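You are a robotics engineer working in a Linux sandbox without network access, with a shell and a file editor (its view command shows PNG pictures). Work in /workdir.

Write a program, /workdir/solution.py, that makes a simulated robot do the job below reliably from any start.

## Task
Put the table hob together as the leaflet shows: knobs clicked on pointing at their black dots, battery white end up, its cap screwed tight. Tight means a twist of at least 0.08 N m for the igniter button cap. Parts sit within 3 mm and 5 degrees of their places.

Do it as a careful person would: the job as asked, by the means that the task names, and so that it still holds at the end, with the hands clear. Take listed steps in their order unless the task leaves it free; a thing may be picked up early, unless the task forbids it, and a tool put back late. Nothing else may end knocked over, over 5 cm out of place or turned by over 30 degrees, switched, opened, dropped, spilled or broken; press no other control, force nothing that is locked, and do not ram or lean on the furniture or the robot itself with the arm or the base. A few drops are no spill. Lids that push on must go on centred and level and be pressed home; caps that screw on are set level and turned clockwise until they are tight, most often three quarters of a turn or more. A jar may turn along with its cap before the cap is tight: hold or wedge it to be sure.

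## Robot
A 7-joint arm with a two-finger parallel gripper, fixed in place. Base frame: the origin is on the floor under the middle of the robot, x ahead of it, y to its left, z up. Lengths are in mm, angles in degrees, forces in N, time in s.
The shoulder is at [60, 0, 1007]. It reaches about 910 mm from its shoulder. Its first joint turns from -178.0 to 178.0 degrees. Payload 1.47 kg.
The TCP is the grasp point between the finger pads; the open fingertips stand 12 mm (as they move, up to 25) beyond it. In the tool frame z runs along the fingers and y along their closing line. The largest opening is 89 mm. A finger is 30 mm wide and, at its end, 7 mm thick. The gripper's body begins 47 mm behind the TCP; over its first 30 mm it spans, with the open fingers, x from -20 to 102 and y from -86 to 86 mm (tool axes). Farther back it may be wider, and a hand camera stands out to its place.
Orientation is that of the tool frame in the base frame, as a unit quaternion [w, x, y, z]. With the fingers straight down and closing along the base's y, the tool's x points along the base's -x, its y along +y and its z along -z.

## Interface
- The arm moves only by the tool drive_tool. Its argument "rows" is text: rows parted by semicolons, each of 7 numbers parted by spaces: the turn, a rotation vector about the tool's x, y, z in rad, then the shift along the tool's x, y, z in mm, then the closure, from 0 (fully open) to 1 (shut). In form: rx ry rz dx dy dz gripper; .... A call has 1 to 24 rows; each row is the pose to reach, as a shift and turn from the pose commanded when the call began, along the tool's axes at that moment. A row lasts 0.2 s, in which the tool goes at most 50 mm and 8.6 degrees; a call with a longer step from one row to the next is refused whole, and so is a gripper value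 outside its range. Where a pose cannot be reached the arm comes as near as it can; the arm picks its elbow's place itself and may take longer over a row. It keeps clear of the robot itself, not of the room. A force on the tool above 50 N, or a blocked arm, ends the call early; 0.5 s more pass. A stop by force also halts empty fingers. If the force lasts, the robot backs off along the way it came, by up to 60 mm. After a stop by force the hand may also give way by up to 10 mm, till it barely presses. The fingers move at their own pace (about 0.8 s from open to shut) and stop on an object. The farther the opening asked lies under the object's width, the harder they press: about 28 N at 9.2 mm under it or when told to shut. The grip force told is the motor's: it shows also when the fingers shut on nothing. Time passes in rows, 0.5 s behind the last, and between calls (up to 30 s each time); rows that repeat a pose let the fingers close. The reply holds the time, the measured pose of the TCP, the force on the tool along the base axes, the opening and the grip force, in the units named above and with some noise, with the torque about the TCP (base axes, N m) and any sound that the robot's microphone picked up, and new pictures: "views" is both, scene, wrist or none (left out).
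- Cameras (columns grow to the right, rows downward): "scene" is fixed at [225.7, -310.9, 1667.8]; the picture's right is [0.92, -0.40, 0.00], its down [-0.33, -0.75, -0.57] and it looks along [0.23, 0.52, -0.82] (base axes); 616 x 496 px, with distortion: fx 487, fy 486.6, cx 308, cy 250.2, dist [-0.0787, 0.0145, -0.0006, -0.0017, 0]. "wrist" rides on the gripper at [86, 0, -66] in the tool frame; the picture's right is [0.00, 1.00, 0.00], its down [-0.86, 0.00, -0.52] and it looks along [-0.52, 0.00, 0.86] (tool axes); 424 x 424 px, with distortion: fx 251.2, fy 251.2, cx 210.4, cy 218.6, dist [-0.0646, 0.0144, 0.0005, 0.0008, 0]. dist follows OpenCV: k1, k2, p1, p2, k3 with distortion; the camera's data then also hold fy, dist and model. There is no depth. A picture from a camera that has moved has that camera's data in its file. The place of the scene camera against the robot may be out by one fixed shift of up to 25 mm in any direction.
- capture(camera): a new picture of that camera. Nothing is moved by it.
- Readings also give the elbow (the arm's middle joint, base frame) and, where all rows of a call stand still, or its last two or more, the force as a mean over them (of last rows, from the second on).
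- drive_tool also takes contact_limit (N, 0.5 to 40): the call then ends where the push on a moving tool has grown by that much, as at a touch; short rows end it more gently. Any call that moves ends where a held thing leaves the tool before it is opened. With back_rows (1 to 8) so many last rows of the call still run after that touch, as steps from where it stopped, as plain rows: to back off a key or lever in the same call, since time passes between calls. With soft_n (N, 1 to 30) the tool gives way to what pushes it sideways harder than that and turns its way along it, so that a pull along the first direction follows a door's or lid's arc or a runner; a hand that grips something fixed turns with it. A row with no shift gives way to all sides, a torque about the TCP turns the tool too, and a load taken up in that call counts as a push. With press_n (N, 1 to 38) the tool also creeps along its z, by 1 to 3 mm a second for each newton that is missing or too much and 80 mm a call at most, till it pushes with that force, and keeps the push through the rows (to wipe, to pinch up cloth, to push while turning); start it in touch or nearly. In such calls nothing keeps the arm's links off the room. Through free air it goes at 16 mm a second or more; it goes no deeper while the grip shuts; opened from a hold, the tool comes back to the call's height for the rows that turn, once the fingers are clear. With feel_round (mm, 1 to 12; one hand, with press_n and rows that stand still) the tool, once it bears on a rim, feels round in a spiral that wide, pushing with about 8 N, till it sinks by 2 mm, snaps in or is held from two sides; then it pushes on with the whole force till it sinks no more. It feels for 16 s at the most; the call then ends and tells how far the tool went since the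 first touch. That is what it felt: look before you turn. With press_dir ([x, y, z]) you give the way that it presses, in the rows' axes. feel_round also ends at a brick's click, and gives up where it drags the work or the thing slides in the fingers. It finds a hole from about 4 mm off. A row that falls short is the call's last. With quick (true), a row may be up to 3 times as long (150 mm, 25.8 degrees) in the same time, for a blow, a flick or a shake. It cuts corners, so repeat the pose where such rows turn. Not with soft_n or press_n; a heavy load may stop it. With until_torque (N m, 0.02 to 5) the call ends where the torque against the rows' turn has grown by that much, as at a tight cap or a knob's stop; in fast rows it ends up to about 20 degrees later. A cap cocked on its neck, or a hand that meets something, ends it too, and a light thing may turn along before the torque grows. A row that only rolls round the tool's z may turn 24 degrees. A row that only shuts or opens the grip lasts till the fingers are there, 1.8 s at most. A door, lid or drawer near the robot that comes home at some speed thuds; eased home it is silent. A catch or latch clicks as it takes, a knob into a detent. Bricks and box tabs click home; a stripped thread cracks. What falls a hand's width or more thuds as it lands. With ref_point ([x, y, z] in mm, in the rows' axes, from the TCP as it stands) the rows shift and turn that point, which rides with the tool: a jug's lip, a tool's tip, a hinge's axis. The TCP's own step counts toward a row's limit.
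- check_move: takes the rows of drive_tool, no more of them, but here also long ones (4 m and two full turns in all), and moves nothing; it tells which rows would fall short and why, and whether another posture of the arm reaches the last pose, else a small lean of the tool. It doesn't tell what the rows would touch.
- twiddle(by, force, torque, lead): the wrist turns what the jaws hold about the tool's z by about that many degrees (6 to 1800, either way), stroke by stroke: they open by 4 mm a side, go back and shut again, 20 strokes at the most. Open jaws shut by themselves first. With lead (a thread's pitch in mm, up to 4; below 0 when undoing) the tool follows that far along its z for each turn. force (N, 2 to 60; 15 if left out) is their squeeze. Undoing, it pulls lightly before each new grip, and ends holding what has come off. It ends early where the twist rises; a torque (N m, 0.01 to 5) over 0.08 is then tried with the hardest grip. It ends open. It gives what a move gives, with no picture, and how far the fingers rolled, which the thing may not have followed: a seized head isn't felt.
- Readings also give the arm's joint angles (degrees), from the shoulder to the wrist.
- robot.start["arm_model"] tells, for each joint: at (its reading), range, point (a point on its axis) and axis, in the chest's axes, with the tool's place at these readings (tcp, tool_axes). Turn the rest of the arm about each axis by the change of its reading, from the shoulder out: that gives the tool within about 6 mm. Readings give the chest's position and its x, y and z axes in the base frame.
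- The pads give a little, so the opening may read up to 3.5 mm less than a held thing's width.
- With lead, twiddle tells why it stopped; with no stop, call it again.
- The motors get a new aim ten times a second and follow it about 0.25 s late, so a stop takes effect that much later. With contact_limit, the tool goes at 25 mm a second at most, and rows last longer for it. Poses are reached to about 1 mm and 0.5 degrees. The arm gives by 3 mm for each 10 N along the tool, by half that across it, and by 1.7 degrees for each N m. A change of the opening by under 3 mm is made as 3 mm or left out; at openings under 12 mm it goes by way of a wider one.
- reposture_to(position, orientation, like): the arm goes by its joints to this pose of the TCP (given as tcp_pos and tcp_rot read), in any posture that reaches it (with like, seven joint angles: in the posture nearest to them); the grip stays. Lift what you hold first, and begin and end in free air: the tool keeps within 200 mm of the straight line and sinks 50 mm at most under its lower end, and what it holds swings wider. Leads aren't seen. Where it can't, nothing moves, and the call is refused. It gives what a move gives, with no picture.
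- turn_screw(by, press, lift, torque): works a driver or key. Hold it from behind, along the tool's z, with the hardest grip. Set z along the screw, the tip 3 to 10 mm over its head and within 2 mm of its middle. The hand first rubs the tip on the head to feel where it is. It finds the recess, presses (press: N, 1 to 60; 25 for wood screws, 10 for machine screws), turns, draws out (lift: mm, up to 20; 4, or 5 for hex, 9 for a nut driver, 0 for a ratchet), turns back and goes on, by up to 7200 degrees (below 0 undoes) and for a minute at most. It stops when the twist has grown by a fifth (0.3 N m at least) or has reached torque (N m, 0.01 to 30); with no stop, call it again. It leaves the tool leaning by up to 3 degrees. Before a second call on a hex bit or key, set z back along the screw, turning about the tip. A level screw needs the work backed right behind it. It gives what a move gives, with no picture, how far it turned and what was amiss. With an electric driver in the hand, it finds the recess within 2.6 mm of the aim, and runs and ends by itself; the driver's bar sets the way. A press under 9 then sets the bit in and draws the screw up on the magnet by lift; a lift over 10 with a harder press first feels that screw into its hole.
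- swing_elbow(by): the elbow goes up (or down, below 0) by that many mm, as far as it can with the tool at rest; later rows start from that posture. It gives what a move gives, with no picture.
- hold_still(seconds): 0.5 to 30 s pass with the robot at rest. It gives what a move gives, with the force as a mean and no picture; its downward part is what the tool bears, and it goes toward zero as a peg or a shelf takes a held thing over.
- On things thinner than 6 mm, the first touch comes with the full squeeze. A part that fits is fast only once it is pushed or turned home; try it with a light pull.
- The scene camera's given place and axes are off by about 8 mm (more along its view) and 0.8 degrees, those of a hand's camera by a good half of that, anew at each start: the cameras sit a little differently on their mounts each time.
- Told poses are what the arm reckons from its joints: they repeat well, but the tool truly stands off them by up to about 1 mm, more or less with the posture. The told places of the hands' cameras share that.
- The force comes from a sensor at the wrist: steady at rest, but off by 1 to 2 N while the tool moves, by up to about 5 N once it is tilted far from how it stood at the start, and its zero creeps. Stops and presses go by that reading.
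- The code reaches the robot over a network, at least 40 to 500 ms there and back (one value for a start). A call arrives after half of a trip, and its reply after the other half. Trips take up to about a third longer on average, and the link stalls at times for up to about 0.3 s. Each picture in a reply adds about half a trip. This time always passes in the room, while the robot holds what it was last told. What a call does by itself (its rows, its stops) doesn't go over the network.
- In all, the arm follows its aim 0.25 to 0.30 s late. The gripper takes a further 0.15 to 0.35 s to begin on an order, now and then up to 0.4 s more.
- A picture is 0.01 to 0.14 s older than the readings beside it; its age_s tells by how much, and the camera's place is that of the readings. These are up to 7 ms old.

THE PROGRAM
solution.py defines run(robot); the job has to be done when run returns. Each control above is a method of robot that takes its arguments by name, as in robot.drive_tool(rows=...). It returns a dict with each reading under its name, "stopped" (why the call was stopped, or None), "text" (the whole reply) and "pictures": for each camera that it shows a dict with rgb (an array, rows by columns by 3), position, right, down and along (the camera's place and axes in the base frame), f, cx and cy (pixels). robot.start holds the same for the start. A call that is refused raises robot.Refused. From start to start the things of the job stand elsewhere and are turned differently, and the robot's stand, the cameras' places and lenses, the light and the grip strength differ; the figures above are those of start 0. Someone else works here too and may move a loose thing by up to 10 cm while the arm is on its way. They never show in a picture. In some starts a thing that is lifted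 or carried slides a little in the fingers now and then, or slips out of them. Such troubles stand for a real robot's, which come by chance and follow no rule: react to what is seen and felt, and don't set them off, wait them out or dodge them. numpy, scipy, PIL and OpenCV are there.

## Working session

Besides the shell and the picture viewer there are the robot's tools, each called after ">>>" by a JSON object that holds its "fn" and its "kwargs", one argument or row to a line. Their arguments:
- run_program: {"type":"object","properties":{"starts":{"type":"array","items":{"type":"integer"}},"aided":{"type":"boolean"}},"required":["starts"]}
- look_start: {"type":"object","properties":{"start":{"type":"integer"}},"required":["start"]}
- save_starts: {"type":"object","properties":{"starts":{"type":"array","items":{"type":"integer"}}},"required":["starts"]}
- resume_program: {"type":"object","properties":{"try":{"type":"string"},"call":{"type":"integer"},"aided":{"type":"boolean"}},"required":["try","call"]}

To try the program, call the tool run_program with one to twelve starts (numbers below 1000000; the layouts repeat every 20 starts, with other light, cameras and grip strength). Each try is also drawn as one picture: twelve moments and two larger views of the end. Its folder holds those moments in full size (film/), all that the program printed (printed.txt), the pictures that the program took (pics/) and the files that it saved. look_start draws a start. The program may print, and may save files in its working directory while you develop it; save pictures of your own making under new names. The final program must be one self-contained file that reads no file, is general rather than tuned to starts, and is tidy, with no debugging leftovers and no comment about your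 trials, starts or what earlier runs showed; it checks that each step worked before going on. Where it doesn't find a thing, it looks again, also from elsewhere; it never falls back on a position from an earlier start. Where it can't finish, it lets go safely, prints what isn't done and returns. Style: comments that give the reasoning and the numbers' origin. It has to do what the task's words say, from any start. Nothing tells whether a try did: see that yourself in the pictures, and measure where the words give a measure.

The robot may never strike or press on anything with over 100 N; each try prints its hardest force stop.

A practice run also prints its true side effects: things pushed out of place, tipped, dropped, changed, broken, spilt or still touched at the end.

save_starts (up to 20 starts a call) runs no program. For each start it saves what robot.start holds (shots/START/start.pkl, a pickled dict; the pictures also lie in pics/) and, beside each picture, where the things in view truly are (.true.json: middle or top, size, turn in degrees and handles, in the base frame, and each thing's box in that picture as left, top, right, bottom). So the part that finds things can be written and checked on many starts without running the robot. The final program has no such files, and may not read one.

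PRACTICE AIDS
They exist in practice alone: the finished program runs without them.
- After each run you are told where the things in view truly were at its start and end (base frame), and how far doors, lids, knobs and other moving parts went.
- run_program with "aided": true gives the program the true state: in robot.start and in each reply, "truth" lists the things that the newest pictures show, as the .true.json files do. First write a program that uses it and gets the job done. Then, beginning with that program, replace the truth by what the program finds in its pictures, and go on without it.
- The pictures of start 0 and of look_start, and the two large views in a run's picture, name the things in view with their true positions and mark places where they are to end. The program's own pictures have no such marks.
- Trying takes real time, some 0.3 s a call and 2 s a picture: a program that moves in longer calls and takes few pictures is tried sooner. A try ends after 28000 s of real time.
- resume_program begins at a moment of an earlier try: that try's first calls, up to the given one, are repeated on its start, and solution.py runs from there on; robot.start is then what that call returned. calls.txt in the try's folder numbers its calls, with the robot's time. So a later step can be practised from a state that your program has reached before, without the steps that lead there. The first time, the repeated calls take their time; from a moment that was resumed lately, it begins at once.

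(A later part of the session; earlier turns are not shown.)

>>> {"fn": "run_program", "kwargs": {
  "starts": [40,42,43,45,46,47,49,53,55,56,58,59]
}}

```text
start 40: the program ran to its end; ended at 547 s after 301 calls; force stops 0; side effects: none; picture: runs/027_start40/film.png
truly, at the start (base frame, mm): drip dish middle [425.0, 530.0, 747.0], turned 80.0 degrees; large burner head middle [419.0, 379.0, 753.0], turned -121.0 degrees; large burner cap middle [433.0, 239.0, 747.0], turned -177.0 degrees; pan support middle [620.0, 514.0, 767.0], turned 121.0 degrees; drip dish middle [455.0, -71.0, 747.0], turned -173.0 degrees; small burner head middle [439.0, 57.0, 753.0], turned 10.0 degrees; small burner cap middle [434.0, 137.0, 747.0], turned -143.0 degrees; pan support middle [657.0, -91.0, 767.0], turned -172.0 degrees; battery middle [375.0, 241.0, 765.0], turned -175.0 degrees; hob knob middle [327.0, 312.0, 752.0], turned 118.0 degrees; hob knob middle [336.0, -87.0, 752.0], turned 171.0 degrees; igniter button cap middle [367.0, 79.0, 756.0], turned -72.0 degrees; table hob middle [605.0, 200.0, 784.0], turned -90.0 degrees
truly, at the end (base frame, mm): drip dish middle [631.0, 291.0, 809.0], turned 51.0 degrees; large burner head middle [630.0, 291.0, 820.0], turned -91.0 degrees; large burner cap middle [630.0, 291.0, 833.0], turned 48.0 degrees; pan support middle [630.0, 291.0, 829.0], turned 90.0 degrees; drip dish middle [631.0, 111.0, 809.0], turned -159.0 degrees; small burner head middle [630.0, 110.0, 820.0], turned -91.0 degrees; small burner cap middle [629.0, 111.0, 833.0], turned -113.0 degrees; pan support middle [630.0, 111.0, 829.0], turned -90.0 degrees; hob knob middle [525.0, 239.0, 816.0], turned -90.0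 degrees; hob knob middle [525.0, 163.0, 816.0], turned -90.0 degrees; igniter button cap middle [524.0, 63.0, 821.0], turned -86.0 degrees; table hob middle [605.0, 200.0, 784.0], turned -90.0 degrees; leaflet middle [862.0, 214.0, 873.0], turned -88.0 degrees
truly, parts that move: light switch rocker turns from -7 (shut) to 7 (open) degrees: -7 at the start, -7 to -7 on the way, -7 at the end
The hob is together.

start 42: the program ran to its end; ended at 1179 s after 759 calls; force stops 0; side effects: none; picture: runs/027_start42/film.png
truly, at the start (base frame, mm): drip dish middle [449.0, 422.0, 747.0], turned 93.0 degrees; large burner head middle [470.0, 293.0, 753.0], turned -109.0 degrees; large burner cap middle [457.0, 118.0, 747.0], turned 176.0 degrees; pan support middle [631.0, 374.0, 767.0], turned -90.0 degrees; drip dish middle [558.0, -162.0, 747.0], turned 179.0 degrees; small burner head middle [390.0, -225.0, 753.0], turned 90.0 degrees; small burner cap middle [431.0, 43.0, 747.0], turned -174.0 degrees; pan support middle [800.0, -259.0, 767.0], turned -63.0 degrees; battery middle [439.0, 220.0, 765.0], turned -101.0 degrees; hob knob middle [381.0, 222.0, 752.0], turned -3.0 degrees; hob knob middle [505.0, -20.0, 752.0], turned -88.0 degrees; igniter button cap middle [457.0, -120.0, 756.0], turned 14.0 degrees; light switch rocker middle [100.0, 485.0, 1143.0], turned to -7.0 degrees (shut -7.0, open 7.0)
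truly, at the end (base frame, mm): drip dish middle [681.0, 190.0, 809.0], turned 68.0 degrees; large burner head middle [470.0, 293.0, 753.0], turned -109.0 degrees; large burner cap middle [457.0, 118.0, 747.0], turned 176.0 degrees; pan support middle [631.0, 374.0, 767.0], turned -90.0 degrees; drip dish middle [620.0, -198.0, 747.0], turned 164.0 degrees; small burner head middle [390.0, -225.0, 753.0], turned 90.0 degrees; small burner cap middle [431.0, 43.0, 747.0], turned -174.0 degrees; pan support middle [800.0, -259.0, 767.0], turned -63.0 degrees; battery middle [439.0, 220.0, 765.0], turned -101.0 degrees; hob knob middle [381.0, 222.0, 752.0], turned -3.0 degrees; hob knob middle [505.0, -20.0, 752.0], turned -88.0 degrees; igniter button cap middle [457.0, -120.0, 756.0], turned 14.0 degrees; table hob middle [655.0, 100.0, 784.0], turned -90.0 degrees; leaflet middle [905.0, 87.0, 873.0], turned -83.0 degrees
truly, parts that move: light switch rocker turns from -7 (shut) to 7 (open) degrees: -7 at the start, -7 to -7 on the way, -7 at the end
right drip dish: it does not go into its place
right drip dish: it does not go into its place
right drip dish: it does not go into its place
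right drip dish: it does not go into its place
right drip dish: it does not go into its place
right drip dish: it does not go into its place
right drip dish: it does not go into its place
right drip dish: it does not go into its place
right drip dish: it does not go into its place
right drip dish: it does not go into its place
Not done: right drip dish, large burner head, small burner head, large burner cap, small burner cap, left pan support, right pan support, left knob, right knob, battery, igniter button cap

start 43: the program ran to its end; ended at 768 s after 361 calls; force stops 0; side effects: none; picture: runs/027_start43/film.png
truly, at the start (base frame, mm): drip dish middle [462.0, 422.0, 747.0], turned -178.0 degrees; large burner head middle [292.0, 212.0, 753.0], turned 92.0 degrees; large burner cap middle [386.0, 265.0, 747.0], turned 16.0 degrees; pan support middle [617.0, 413.0, 767.0], turned -91.0 degrees; drip dish middle [395.0, -134.0, 747.0], turned -172.0 degrees; small burner head middle [389.0, 95.0, 753.0], turned 83.0 degrees; small burner cap middle [388.0, 7.0, 747.0], turned -177.0 degrees; pan support middle [610.0, -118.0, 767.0], turned 88.0 degrees; battery middle [268.0, 146.0, 765.0], turned 36.0 degrees; hob knob middle [331.0, 353.0, 752.0], turned -83.0 degrees; hob knob middle [323.0, -19.0, 752.0], turned 56.0 degrees; igniter button cap middle [323.0, 71.0, 756.0], turned 170.0 degrees; table hob middle [555.0, 150.0, 784.0], turned -90.0 degrees
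truly, at the end (base frame, mm): drip dish middle [581.0, 240.0, 809.0], turned -132.0 degrees; large burner head middle [580.0, 241.0, 820.0], turned -90.0 degrees; large burner cap middle [580.0, 241.0, 833.0], turned 31.0 degrees; pan support middle [581.0, 240.0, 829.0], turned -90.0 degrees; drip dish middle [580.0, 61.0, 809.0], turned -126.0 degrees; small burner head middle [580.0, 60.0, 820.0], turned -90.0 degrees; small burner cap middle [580.0, 60.0, 833.0], turned 176.0 degrees; pan support middle [581.0, 61.0, 829.0], turned 180.0 degrees; hob knob middle [475.0, 188.0, 816.0], turned -90.0 degrees; hob knob middle [475.0, 112.0, 816.0], turned -90.0 degrees; igniter button cap middle [475.0, 12.0, 821.0], turned 155.0 degrees; table hob middle [555.0, 150.0, 784.0], turned -90.0 degrees
The hob is together.

start 45: the program ran to its end; ended at 502 s after 281 calls; force stops 0; side effects: none; picture: runs/027_start45/film.png
truly, at the start (base frame, mm): drip dish middle [405.0, 425.0, 747.0], turned 180.0 degrees; large burner head middle [317.0, 301.0, 753.0], turned 90.0 degrees; large burner cap middle [361.0, 200.0, 747.0], turned 164.0 degrees; pan support middle [583.0, 453.0, 767.0], turned -43.0 degrees; drip dish middle [361.0, -135.0, 747.0], turned -172.0 degrees; small burner head middle [386.0, 0.0, 753.0], turned -67.0 degrees; small burner cap middle [369.0, 113.0, 747.0], turned -25.0 degrees; pan support middle [572.0, -154.0, 767.0], turned -178.0 degrees; battery middle [312.0, 135.0, 765.0], turned 10.0 degrees; hob knob middle [292.0, 396.0, 752.0], turned -168.0 degrees; hob knob middle [298.0, -1.0, 752.0], turned 133.0 degrees; igniter button cap middle [289.0, 63.0, 756.0], turned 162.0 degrees; table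 hob middle [555.0, 150.0, 784.0], turned -90.0 degrees
truly, at the end (base frame, mm): drip dish middle [580.0, 239.0, 809.0], turned 136.0 degrees; large burner head middle [580.0, 240.0, 820.0], turned -91.0 degrees; large burner cap middle [579.0, 240.0, 833.0], turned 163.0 degrees; pan support middle [580.0, 239.0, 829.0], turned 0.0 degrees; drip dish middle [580.0, 59.0, 809.0], turned -126.0 degrees; small burner head middle [580.0, 60.0, 820.0], turned -90.0 degrees; small burner cap middle [580.0, 61.0, 833.0], turned -55.0 degrees; pan support middle [579.0, 59.0, 829.0], turned -90.0 degrees; hob knob middle [475.0, 112.0, 816.0], turned -90.0 degrees; hob knob middle [475.0, 188.0, 816.0], turned -90.0 degrees; igniter button cap middle [475.0, 12.0, 821.0], turned 147.0 degrees; table hob middle [555.0, 150.0, 784.0], turned -90.0 degrees
The hob is together.

start 46: the program ran to its end; ended at 638 s after 317 calls; force stops 0; side effects: none; picture: runs/027_start46/film.png
truly, at the start (base frame, mm): drip dish middle [392.0, 429.0, 747.0], turned 164.0 degrees; large burner head middle [341.0, 272.0, 753.0], turned -91.0 degrees; large burner cap middle [384.0, 175.0, 747.0], turned 169.0 degrees; pan support middle [571.0, 420.0, 767.0], turned -94.0 degrees; drip dish middle [438.0, -135.0, 747.0], turned 16.0 degrees; small burner head middle [367.0, 14.0, 753.0], turned -59.0 degrees; small burner cap middle [362.0, 99.0, 747.0], turned -89.0 degrees; pan support middle [687.0, -174.0, 767.0], turned 85.0 degrees; battery middle [283.0, 97.0, 765.0], turned 162.0 degrees; hob knob middle [265.0, 366.0, 752.0], turned 54.0 degrees; hob knob middle [295.0, -162.0, 752.0], turned 172.0 degrees; igniter button cap middle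 [268.0, -9.0, 756.0], turned -6.0 degrees; table hob middle [555.0, 150.0, 784.0], turned -90.0 degrees; tap knob middle [520.0, -275.0, 755.0], turned 180.0 degrees; red index cap middle [420.0, -280.0, 748.0], turned 180.0 degrees; tap knob middle [335.0, -260.0, 755.0], turned 180.0 degrees
truly, at the end (base frame, mm): drip dish middle [580.0, 240.0, 809.0], turned 178.0 degrees; large burner head middle [581.0, 240.0, 820.0], turned -92.0 degrees; large burner cap middle [581.0, 239.0, 833.0], turned -146.0 degrees; pan support middle [580.0, 240.0, 829.0], turned -90.0 degrees; drip dish middle [581.0, 59.0, 809.0], turned 46.0 degrees; pan support middle [580.0, 60.0, 829.0], turned 180.0 degrees; hob knob middle [475.0, 188.0, 816.0], turned -90.0 degrees; hob knob middle [475.0, 112.0, 816.0], turned -90.0 degrees; igniter button cap middle [475.0, 12.0, 821.0], turned -6.0 degrees; table hob middle [555.0, 150.0, 784.0], turned -90.0 degrees; leaflet middle [792.0, 255.0, 873.0], turned -90.0 degrees
left knob: it slipped out
The hob is together.

start 47: the program ran to its end; ended at 20 s after 10 calls; force stops 0; side effects: none; picture: runs/027_start47/film.png
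truly, at the start (base frame, mm): drip dish middle [455.0, 422.0, 747.0], turned 173.0 degrees; large burner head middle [325.0, 270.0, 753.0], turned -56.0 degrees; large burner cap middle [378.0, 172.0, 747.0], turned 178.0 degrees; pan support middle [681.0, 451.0, 767.0], turned -151.0 degrees; drip dish middle [426.0, -126.0, 747.0], turned -91.0 degrees; small burner head middle [393.0, -8.0, 753.0], turned 96.0 degrees; small burner cap middle [363.0, 73.0, 747.0], turned 34.0 degrees; pan support middle [612.0, -132.0, 767.0], turned -99.0 degrees; battery middle [289.0, 117.0, 765.0], turned -75.0 degrees; hob knob middle [342.0, 481.0, 752.0], turned 162.0 degrees; hob knob middle [306.0, -67.0, 752.0], turned 26.0 degrees; igniter button cap middle [288.0, 17.0, 756.0], turned 146.0 degrees; light switch rocker middle [0.0, 536.0, 1143.0], turned to -7.0 degrees (shut -7.0, open 7.0); table hob middle [555.0, 150.0, 784.0], turned -90.0 degrees
truly, at the end (base frame, mm): drip dish middle [455.0, 422.0, 747.0], turned 173.0 degrees; large burner head middle [325.0, 270.0, 753.0], turned -56.0 degrees; large burner cap middle [378.0, 172.0, 747.0], turned 178.0 degrees; pan support middle [681.0, 451.0, 767.0], turned -151.0 degrees; drip dish middle [426.0, -126.0, 747.0], turned -91.0 degrees; small burner head middle [393.0, -8.0, 753.0], turned 96.0 degrees; small burner cap middle [363.0, 73.0, 747.0], turned 34.0 degrees; pan support middle [612.0, -132.0, 767.0], turned -99.0 degrees; battery middle [289.0, 117.0, 765.0], turned -75.0 degrees; hob knob middle [306.0, -67.0, 752.0], turned 26.0 degrees; igniter button cap middle [288.0, 17.0, 756.0], turned 146.0 degrees; table hob middle [555.0, 150.0, 784.0], turned -90.0 degrees; tap knob middle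 [520.0, -275.0, 755.0], turned 180.0 degrees; leaflet middle [831.0, 71.0, 873.0], turned -90.0 degrees; red index cap middle [420.0, -280.0, 748.0], turned 180.0 degrees; tap knob middle [335.0, -260.0, 755.0], turned 180.0 degrees
truly, parts that move: light switch rocker turns from -7 (shut) to 7 (open) degrees: -7 at the start, -7 to -7 on the way, -7 at the end
Stopped: the hob was not found
Not done: left drip dish, right drip dish, large burner head, small burner head, large burner cap, small burner cap, left pan support, right pan support, left knob, right knob, battery, igniter button cap

start 49: the program ran to its end; ended at 732 s after 391 calls; force stops 0; side effects: none; picture: runs/027_start49/film.png
truly, at the start (base frame, mm): drip dish middle [535.0, 436.0, 747.0], turned -178.0 degrees; large burner head middle [463.0, 296.0, 753.0], turned -3.0 degrees; large burner cap middle [442.0, 191.0, 747.0], turned -172.0 degrees; pan support middle [713.0, 440.0, 767.0], turned -95.0 degrees; drip dish middle [550.0, -132.0, 747.0], turned -89.0 degrees; small burner head middle [397.0, -131.0, 753.0], turned -179.0 degrees; small burner cap middle [442.0, 105.0, 747.0], turned 162.0 degrees; pan support middle [715.0, -146.0, 767.0], turned -82.0 degrees; battery middle [387.0, 256.0, 765.0], turned 92.0 degrees; hob knob middle [402.0, 490.0, 752.0], turned -14.0 degrees; hob knob middle [412.0, -62.0, 752.0], turned -107.0 degrees; igniter button cap middle [451.0, 3.0, 756.0], turned 39.0 degrees; table hob middle [655.0, 150.0, 784.0], turned -90.0 degrees
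truly, at the end (base frame, mm): drip dish middle [680.0, 239.0, 809.0], turned -147.0 degrees; large burner head middle [681.0, 240.0, 820.0], turned -90.0 degrees; large burner cap middle [680.0, 240.0, 833.0], turned -172.0 degrees; pan support middle [681.0, 239.0, 829.0], turned -90.0 degrees; drip dish middle [681.0, 60.0, 809.0], turned -79.0 degrees; small burner head middle [681.0, 60.0, 820.0], turned -90.0 degrees; small burner cap middle [680.0, 60.0, 833.0], turned 147.0 degrees; pan support middle [681.0, 60.0, 829.0], turned 0.0 degrees; hob knob middle [575.0, 112.0, 816.0], turned -90.0 degrees; hob knob middle [575.0, 188.0, 816.0], turned -90.0 degrees; igniter button cap middle [575.0, 12.0, 821.0], turned 54.0 degrees; table hob middle [655.0, 150.0, 784.0], turned -90.0 degrees; leaflet middle [918.0, 222.0, 873.0], turned -92.0 degrees
right drip dish: the fingers closed to 0 mm, not on the part
right knob: the fingers closed to 14 mm, not on the part
The hob is together.

start 53: the program ran to its end; ended at 596 s after 282 calls; force stops 0; side effects: none; picture: runs/027_start53/film.png
truly, at the start (base frame, mm): drip dish middle [337.0, 347.0, 747.0], turned -68.0 degrees; large burner head middle [368.0, 198.0, 753.0], turned -118.0 degrees; large burner cap middle [369.0, 92.0, 747.0], turned 175.0 degrees; pan support middle [629.0, 347.0, 767.0], turned -160.0 degrees; drip dish middle [420.0, -228.0, 747.0], turned 176.0 degrees; small burner head middle [379.0, -95.0, 753.0], turned -8.0 degrees; small burner cap middle [364.0, 15.0, 747.0], turned -169.0 degrees; pan support middle [596.0, -235.0, 767.0], turned -22.0 degrees; battery middle [266.0, 163.0, 765.0], turned -12.0 degrees; hob knob middle [280.0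, 220.0, 752.0], turned 17.0 degrees; hob knob middle [306.0, -184.0, 752.0], turned -148.0 degrees; igniter button cap middle [297.0, 34.0, 756.0], turned -159.0 degrees; table hob middle [555.0, 50.0, 784.0], turned -90.0 degrees
truly, at the end (base frame, mm): drip dish middle [580.0, 139.0, 809.0], turned -96.0 degrees; large burner head middle [581.0, 139.0, 820.0], turned -90.0 degrees; large burner cap middle [580.0, 140.0, 833.0], turned -171.0 degrees; pan support middle [580.0, 139.0, 829.0], turned -180.0 degrees; drip dish middle [580.0, -42.0, 809.0], turned -154.0 degrees; small burner head middle [580.0, -40.0, 820.0], turned -89.0 degrees; small burner cap middle [580.0, -40.0, 833.0], turned 176.0 degrees; pan support middle [580.0, -41.0, 829.0], turned 0.0 degrees; hob knob middle [475.0, 88.0, 816.0], turned -90.0 degrees; hob knob middle [475.0, 12.0, 816.0], turned -90.0 degrees; igniter button cap middle [475.0, -88.0, 821.0], turned 171.0 degrees; table hob middle [555.0, 50.0, 784.0], turned -90.0 degrees
The hob is together.

start 55: the program ran to its end; ended at 487 s after 277 calls; force stops 0; side effects: none; picture: runs/027_start55/film.png
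truly, at the start (base frame, mm): drip dish middle [409.0, 473.0, 747.0], turned 178.0 degrees; large burner head middle [373.0, 338.0, 753.0], turned -115.0 degrees; large burner cap middle [380.0, 235.0, 747.0], turned -160.0 degrees; pan support middle [590.0, 491.0, 767.0], turned 41.0 degrees; drip dish middle [463.0, -92.0, 747.0], turned 147.0 degrees; small burner head middle [287.0, 110.0, 753.0], turned 180.0 degrees; small burner cap middle [364.0, 104.0, 747.0], turned -162.0 degrees; pan support middle [685.0, -101.0, 767.0], turned -85.0 degrees; battery middle [324.0, 175.0, 765.0], turned 93.0 degrees; hob knob middle [307.0, 360.0, 752.0], turned -92.0 degrees; hob knob middle [333.0, 21.0, 752.0], turned -98.0 degrees; igniter button cap middle [337.0, -90.0, 756.0], turned -162.0 degrees; tap knob middle [335.0, -210.0, 755.0], turned 180.0 degrees; table hob middle [555.0, 200.0, 784.0], turned -90.0 degrees; red index cap middle [420.0, -230.0, 748.0], turned -180.0 degrees; tap knob middle [520.0, -225.0, 755.0], turned 180.0 degrees
truly, at the end (base frame, mm): drip dish middle [581.0, 290.0, 809.0], turned 148.0 degrees; large burner head middle [581.0, 290.0, 820.0], turned -90.0 degrees; large burner cap middle [580.0, 290.0, 833.0], turned -160.0 degrees; pan support middle [580.0, 290.0, 829.0], turned 0.0 degrees; drip dish middle [580.0, 110.0, 809.0], turned 147.0 degrees; small burner head middle [580.0, 110.0, 820.0], turned -90.0 degrees; small burner cap middle [579.0, 110.0, 833.0], turned -161.0 degrees; pan support middle [580.0, 110.0, 829.0], turned 0.0 degrees; hob knob middle [475.0, 238.0, 816.0], turned -90.0 degrees; hob knob middle [475.0, 162.0, 816.0], turned -90.0 degrees; igniter button cap middle [475.0, 62.0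, 821.0], turned -132.0 degrees; table hob middle [555.0, 200.0, 784.0], turned -90.0 degrees
The hob is together.

start 56: the program ran to its end; ended at 566 s after 285 calls; force stops 0; side effects: none; picture: runs/027_start56/film.png
truly, at the start (base frame, mm): drip dish middle [678.0, -59.0, 747.0], turned 134.0 degrees; large burner head middle [536.0, -136.0, 753.0], turned -152.0 degrees; large burner cap middle [450.0, -184.0, 747.0], turned 134.0 degrees; pan support middle [862.0, -221.0, 767.0], turned -167.0 degrees; drip dish middle [255.0, -439.0, 747.0], turned 126.0 degrees; small burner head middle [328.0, -323.0, 753.0], turned -97.0 degrees; small burner cap middle [393.0, -249.0, 747.0], turned 147.0 degrees; pan support middle [376.0, -564.0, 767.0], turned -136.0 degrees; battery middle [433.0, -117.0, 765.0], turned -121.0 degrees; hob knob middle [505.0, -71.0, 752.0], turned -100.0 degrees; hob knob middle [206.0, -321.0, 752.0], turned 146.0 degrees; igniter button cap middle [310.0, -209.0, 756.0], turned 55.0 degrees; light switch rocker middle [449.0, 308.0, 1143.0], turned to -7.0 degrees (shut -7.0, open 7.0); table hob middle [569.0, -357.0, 784.0], turned -135.0 degrees
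truly, at the end (base frame, mm): drip dish middle [651.0, -312.0, 809.0], turned 74.0 degrees; large burner head middle [651.0, -312.0, 820.0], turned -135.0 degrees; large burner cap middle [651.0, -312.0, 833.0], turned 134.0 degrees; pan support middle [652.0, -312.0, 829.0], turned -135.0 degrees; drip dish middle [524.0, -439.0, 809.0], turned 171.0 degrees; small burner head middle [523.0, -439.0, 820.0], turned -135.0 degrees; small burner cap middle [523.0, -439.0, 833.0], turned 117.0 degrees; pan support middle [523.0, -439.0, 829.0], turned -45.0 degrees; hob knob middle [540.0, -273.0, 816.0], turned -135.0 degrees; hob knob middle [486.0, -327.0, 816.0], turned -135.0 degrees; igniter button cap middle [415.0, -398.0, 821.0], turned 56.0 degrees; table hob middle [569.0, -357.0, 784.0], turned -135.0 degrees; leaflet middle [696.0, -584.0, 873.0], turned -141.0 degrees
truly, parts that move: light switch rocker turns from -7 (shut) to 7 (open) degrees: -7 at the start, -7 to -7 on the way, -7 at the end
The hob is together.

start 58: the program ran to its end; ended at 633 s after 316 calls; force stops 0; side effects: none; picture: runs/027_start58/film.png
truly, at the start (base frame, mm): drip dish middle [443.0, 434.0, 747.0], turned 82.0 degrees; large burner head middle [473.0, 288.0, 753.0], turned -115.0 degrees; large burner cap middle [485.0, 185.0, 747.0], turned -177.0 degrees; pan support middle [656.0, 424.0, 767.0], turned -94.0 degrees; drip dish middle [568.0, -138.0, 747.0], turned -170.0 degrees; small burner head middle [489.0, -3.0, 753.0], turned -75.0 degrees; small burner cap middle [492.0, 107.0, 747.0], turned -167.0 degrees; pan support middle [767.0, -157.0, 767.0], turned -65.0 degrees; battery middle [418.0, 106.0, 765.0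], turned -170.0 degrees; hob knob middle [382.0, 261.0, 752.0], turned 46.0 degrees; hob knob middle [405.0, -107.0, 752.0], turned 23.0 degrees; igniter button cap middle [408.0, 4.0, 756.0], turned -57.0 degrees; table hob middle [655.0, 150.0, 784.0], turned -90.0 degrees
truly, at the end (base frame, mm): drip dish middle [680.0, 239.0, 809.0], turned 52.0 degrees; large burner head middle [681.0, 239.0, 820.0], turned -90.0 degrees; large burner cap middle [680.0, 240.0, 833.0], turned 33.0 degrees; pan support middle [680.0, 240.0, 829.0], turned -90.0 degrees; drip dish middle [681.0, 60.0, 809.0], turned -139.0 degrees; small burner head middle [681.0, 60.0, 820.0], turned -91.0 degrees; small burner cap middle [680.0, 60.0, 833.0], turned 27.0 degrees; pan support middle [680.0, 59.0, 829.0], turned 0.0 degrees; hob knob middle [575.0, 188.0, 816.0], turned -90.0 degrees; hob knob middle [575.0, 112.0, 816.0], turned -90.0 degrees; igniter button cap middle [575.0, 12.0, 821.0], turned -72.0 degrees; table hob middle [655.0, 150.0, 784.0], turned -90.0 degrees; leaflet middle [900.0, 223.0, 873.0], turned -86.0 degrees
large burner head: the fingers closed to 0 mm, not on the part
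The hob is together.

start 59: the program ran to its end; ended at 507 s after 284 calls; force stops 0; side effects: none; picture: runs/027_start59/film.png
truly, at the start (base frame, mm): drip dish middle [522.0, 405.0, 747.0], turned 73.0 degrees; large burner head middle [521.0, 234.0, 753.0], turned -124.0 degrees; large burner cap middle [520.0, 133.0, 747.0], turned 175.0 degrees; pan support middle [748.0, 393.0, 767.0], turned 89.0 degrees; drip dish middle [553.0, -175.0, 747.0], turned 176.0 degrees; small burner head middle [534.0, -40.0, 753.0], turned -60.0 degrees; small burner cap middle [516.0, 48.0, 747.0], turned -178.0 degrees; pan support middle [762.0, -210.0, 767.0], turned 6.0 degrees; battery middle [452.0, 119.0, 765.0], turned 171.0 degrees; hob knob middle [429.0, 194.0, 752.0], turned -72.0 degrees; hob knob middle [449.0, -62.0, 752.0], turned 97.0 degrees; igniter button cap middle [455.0, 1.0, 756.0], turned -160.0 degrees; table hob middle [705.0, 100.0, 784.0], turned -90.0 degrees
truly, at the end (base frame, mm): drip dish middle [730.0, 189.0, 809.0], turned 29.0 degrees; large burner head middle [731.0, 190.0, 820.0], turned -90.0 degrees; large burner cap middle [730.0, 189.0, 833.0], turned 175.0 degrees; pan support middle [731.0, 189.0, 829.0], turned 90.0 degrees; drip dish middle [731.0, 10.0, 809.0], turned -169.0 degrees; small burner head middle [730.0, 10.0, 820.0], turned -90.0 degrees; small burner cap middle [730.0, 10.0, 833.0], turned -163.0 degrees; pan support middle [730.0, 9.0, 829.0], turned 90.0 degrees; hob knob middle [625.0, 138.0, 816.0], turned -90.0 degrees; hob knob middle [625.0, 62.0, 816.0], turned -90.0 degrees; igniter button cap middle [625.0, -38.0, 821.0], turned -160.0 degrees; table hob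 middle [705.0, 100.0, 784.0], turned -90.0 degrees; leaflet middle [959.0, 68.0, 873.0], turned -92.0 degrees
truly, parts that move: light switch rocker turns from -7 (shut) to 7 (open) degrees: -7 at the start, -7 to -7 on the way, -7 at the end
The hob is together.
```

```bash
cd /workdir; ls; ls runs | tail -30; wc -l src/*; cat mk.sh; cat g.sh; cat dev.py
```

```text
__pycache__
base.py
cases.py
dev.py
devsol.py
ed.py
f.sh
final.py
g.sh
lg.sh
lib.py
meas.py
mk.sh
mont.py
par_hob.pkl
par_hob2.pkl
par_hob3.pkl
pics
runs
shots
show.py
sm.py
solution.py
src
src_017
src_023
start0
t1.py
t10.py
t11.py
t12.py
t13.py
t14.py
t15.py
t16.py
t17.py
t18.py
t19.py
t2.py
t20.py
t21.py
t22.py
t23.py
t24.py
t25.py
t26.py
t27.py
t28.py
t29.py
t3.py
t30.py
t31.py
t32.py
t33.py
t34.py
t35.py
t36.py
t37.py
t38.py
t4.py
t5.py
t6.py
t7.py
t8.py
t9.py
v
023_start5003
023_start5004
024_start0
024_start1
025_start4000
025_start4001
025_start4011
025_start5002
025_start5003
025_start5004
026_start4001
026_start4008
026_start4011
026_start4012
026_start5003
026_start5004
026_start5006
026_start5009
027_start40
027_start42
027_start43
027_start45
027_start46
027_start47
027_start49
027_start53
027_start55
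027_start56
027_start58
027_start59
   225 src/a_geo.py
   194 src/b_model.py
   194 src/c_view.py
   223 src/d_arm.py
   105 src/e_hob.py
   207 src/f_parts.py
   164 src/g_plan.py
   270 src/h_bench.py
   397 src/i_job.py
     9 src/x_cap.py
    24 src/x_survey.py
   134 src/x_try.py
    77 src/z_dev.py
  2223 total
cd /workdir; cat src/[a-w]_*.py > lib.py; cat lib.py src/z_dev.py > devsol.py
grep -vE '^\s*(if .*: )?note\(' lib.py > final.py
python -m py_compile devsol.py final.py
if [ "$1" = final ]; then cp final.py solution.py; else cp devsol.py solution.py; fi
# terse log of the steps that match a regex
W=2000 sh f.sh $1 | grep -E "^STEP ($2)" | sed 's/sweep [-A-Za-z0-9]*;/s/g; s/check would[^;]*;[^;]*;/c/g; s/PARTS [0-9]* hob[^;]*missing/missing/; s/PARTS [0-9]*  missing \[\];//; s/marks [^;]*;//g; s/^STEP //; s/burner //g' | cut -c1-${W:-420}
exec(open('lib.py').read())
import pickle,glob,json,time,sys
def load(f,mount=None):
    d=pickle.load(open(glob.glob(f)[0],'rb')); v=View(d['pic'],d['mount'] if mount is None else mount,d['w']); v.raw=d['pic']['rgb']; return v
def txt(f): return f"({f[0,3]:.1f},{f[1,3]:.1f},{f[2,3]:.1f} yaw {yaw_of(f):.1f} tilt {tilt_of(f):.1f})"
def draw(v,items,sc=2):
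    im=cv2.resize(np.ascontiguousarray(v.raw[:,:,::-1]),None,fx=sc,fy=sc,interpolation=cv2.INTER_CUBIC)
    for edges,frame,solids in items:
        e=moved_edges(frame,edges); e=e[v.visible(e,moved_solids(frame,solids))]
        for p in v.project(e[:,:3]): cv2.circle(im,tuple(int(x) for x in ((p+0.5)*sc-0.5)*16),12,(0,255,0),-1,cv2.LINE_AA,4)
    return im
def sheet(ims,cols,name='a'):
    h=max(i.shape[0] for i in ims); w=max(i.shape[1] for i in ims)
    ims=[cv2.copyMakeBorder(i,0,h-i.shape[0],0,w-i.shape[1],0) for i in ims]
    while len(ims)%cols: ims.append(np.zeros_like(ims[0]))
    cv2.imwrite('v/'+name+'.png',np.vstack([np.hstack(ims[i:i+cols]) for i in range(0,len(ims),cols)]))
def survey(run):
    if glob.glob(run+'/survey.pkl'):
        pics=pickle.load(open(run+'/survey.pkl','rb'))
    else: pics=[pickle.load(open(f,'rb'))['pic'] for f in (sorted(glob.glob(run+'/*_survey.pkl')) or sorted(glob.glob(run+'/*.pkl'))[:10])]
    views=[View(p,np.eye(4),88.8) for p in pics]
    for v,p in zip(views,pics): v.raw=p['rgb']
    hob,_=exact_hob(views[0],rough_hob(views[0],740)); hob,m,s=calibrate(views,hob,np.eye(4))
    return views,hob
NAMES={'drip dish':DISH,'large burner head':LARGE_HEAD,'small burner head':SMALL_HEAD,'large burner cap':LARGE_CAP,'small burner cap':SMALL_CAP,'pan support':SUPPORT,'hob knob':KNOB,'battery':BATTERY,'igniter button cap':IGNITER}
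def truth(s):
    d=json.load(open(glob.glob(f'shots/{s%20}/pics/*scene.true.json')[0])); d=d if isinstance(d,list) else d['things']
    return [(NAMES.get(t['name'],t['name']),upright(*t['centre'][:2],740,t['yaw'])) for t in d]
KN={k.name:k for k in KIT}
def state(run,n=None):
    f=sorted(glob.glob(run+'/state*.pk'))[0] if n is None else f'{run}/state{n:03d}.pk'
    hob,mount,gain,parts=pickle.load(open(f,'rb')); return hob,mount,gain,[(KN[a],b,c) for a,b,c in parts]
def pic(run,n): return load(f'{run}/{n:03d}_*.pkl')
def crop(im,v,frame,r=110,sc=2):
    c=((v.project(carry(frame,[(0,0,10)]))[0]+0.5)*sc).astype(int); im=cv2.copyMakeBorder(im,2*r,2*r,2*r,2*r,0)
    return im[c[1]+r:c[1]+3*r,c[0]+r:c[0]+3*r]
```

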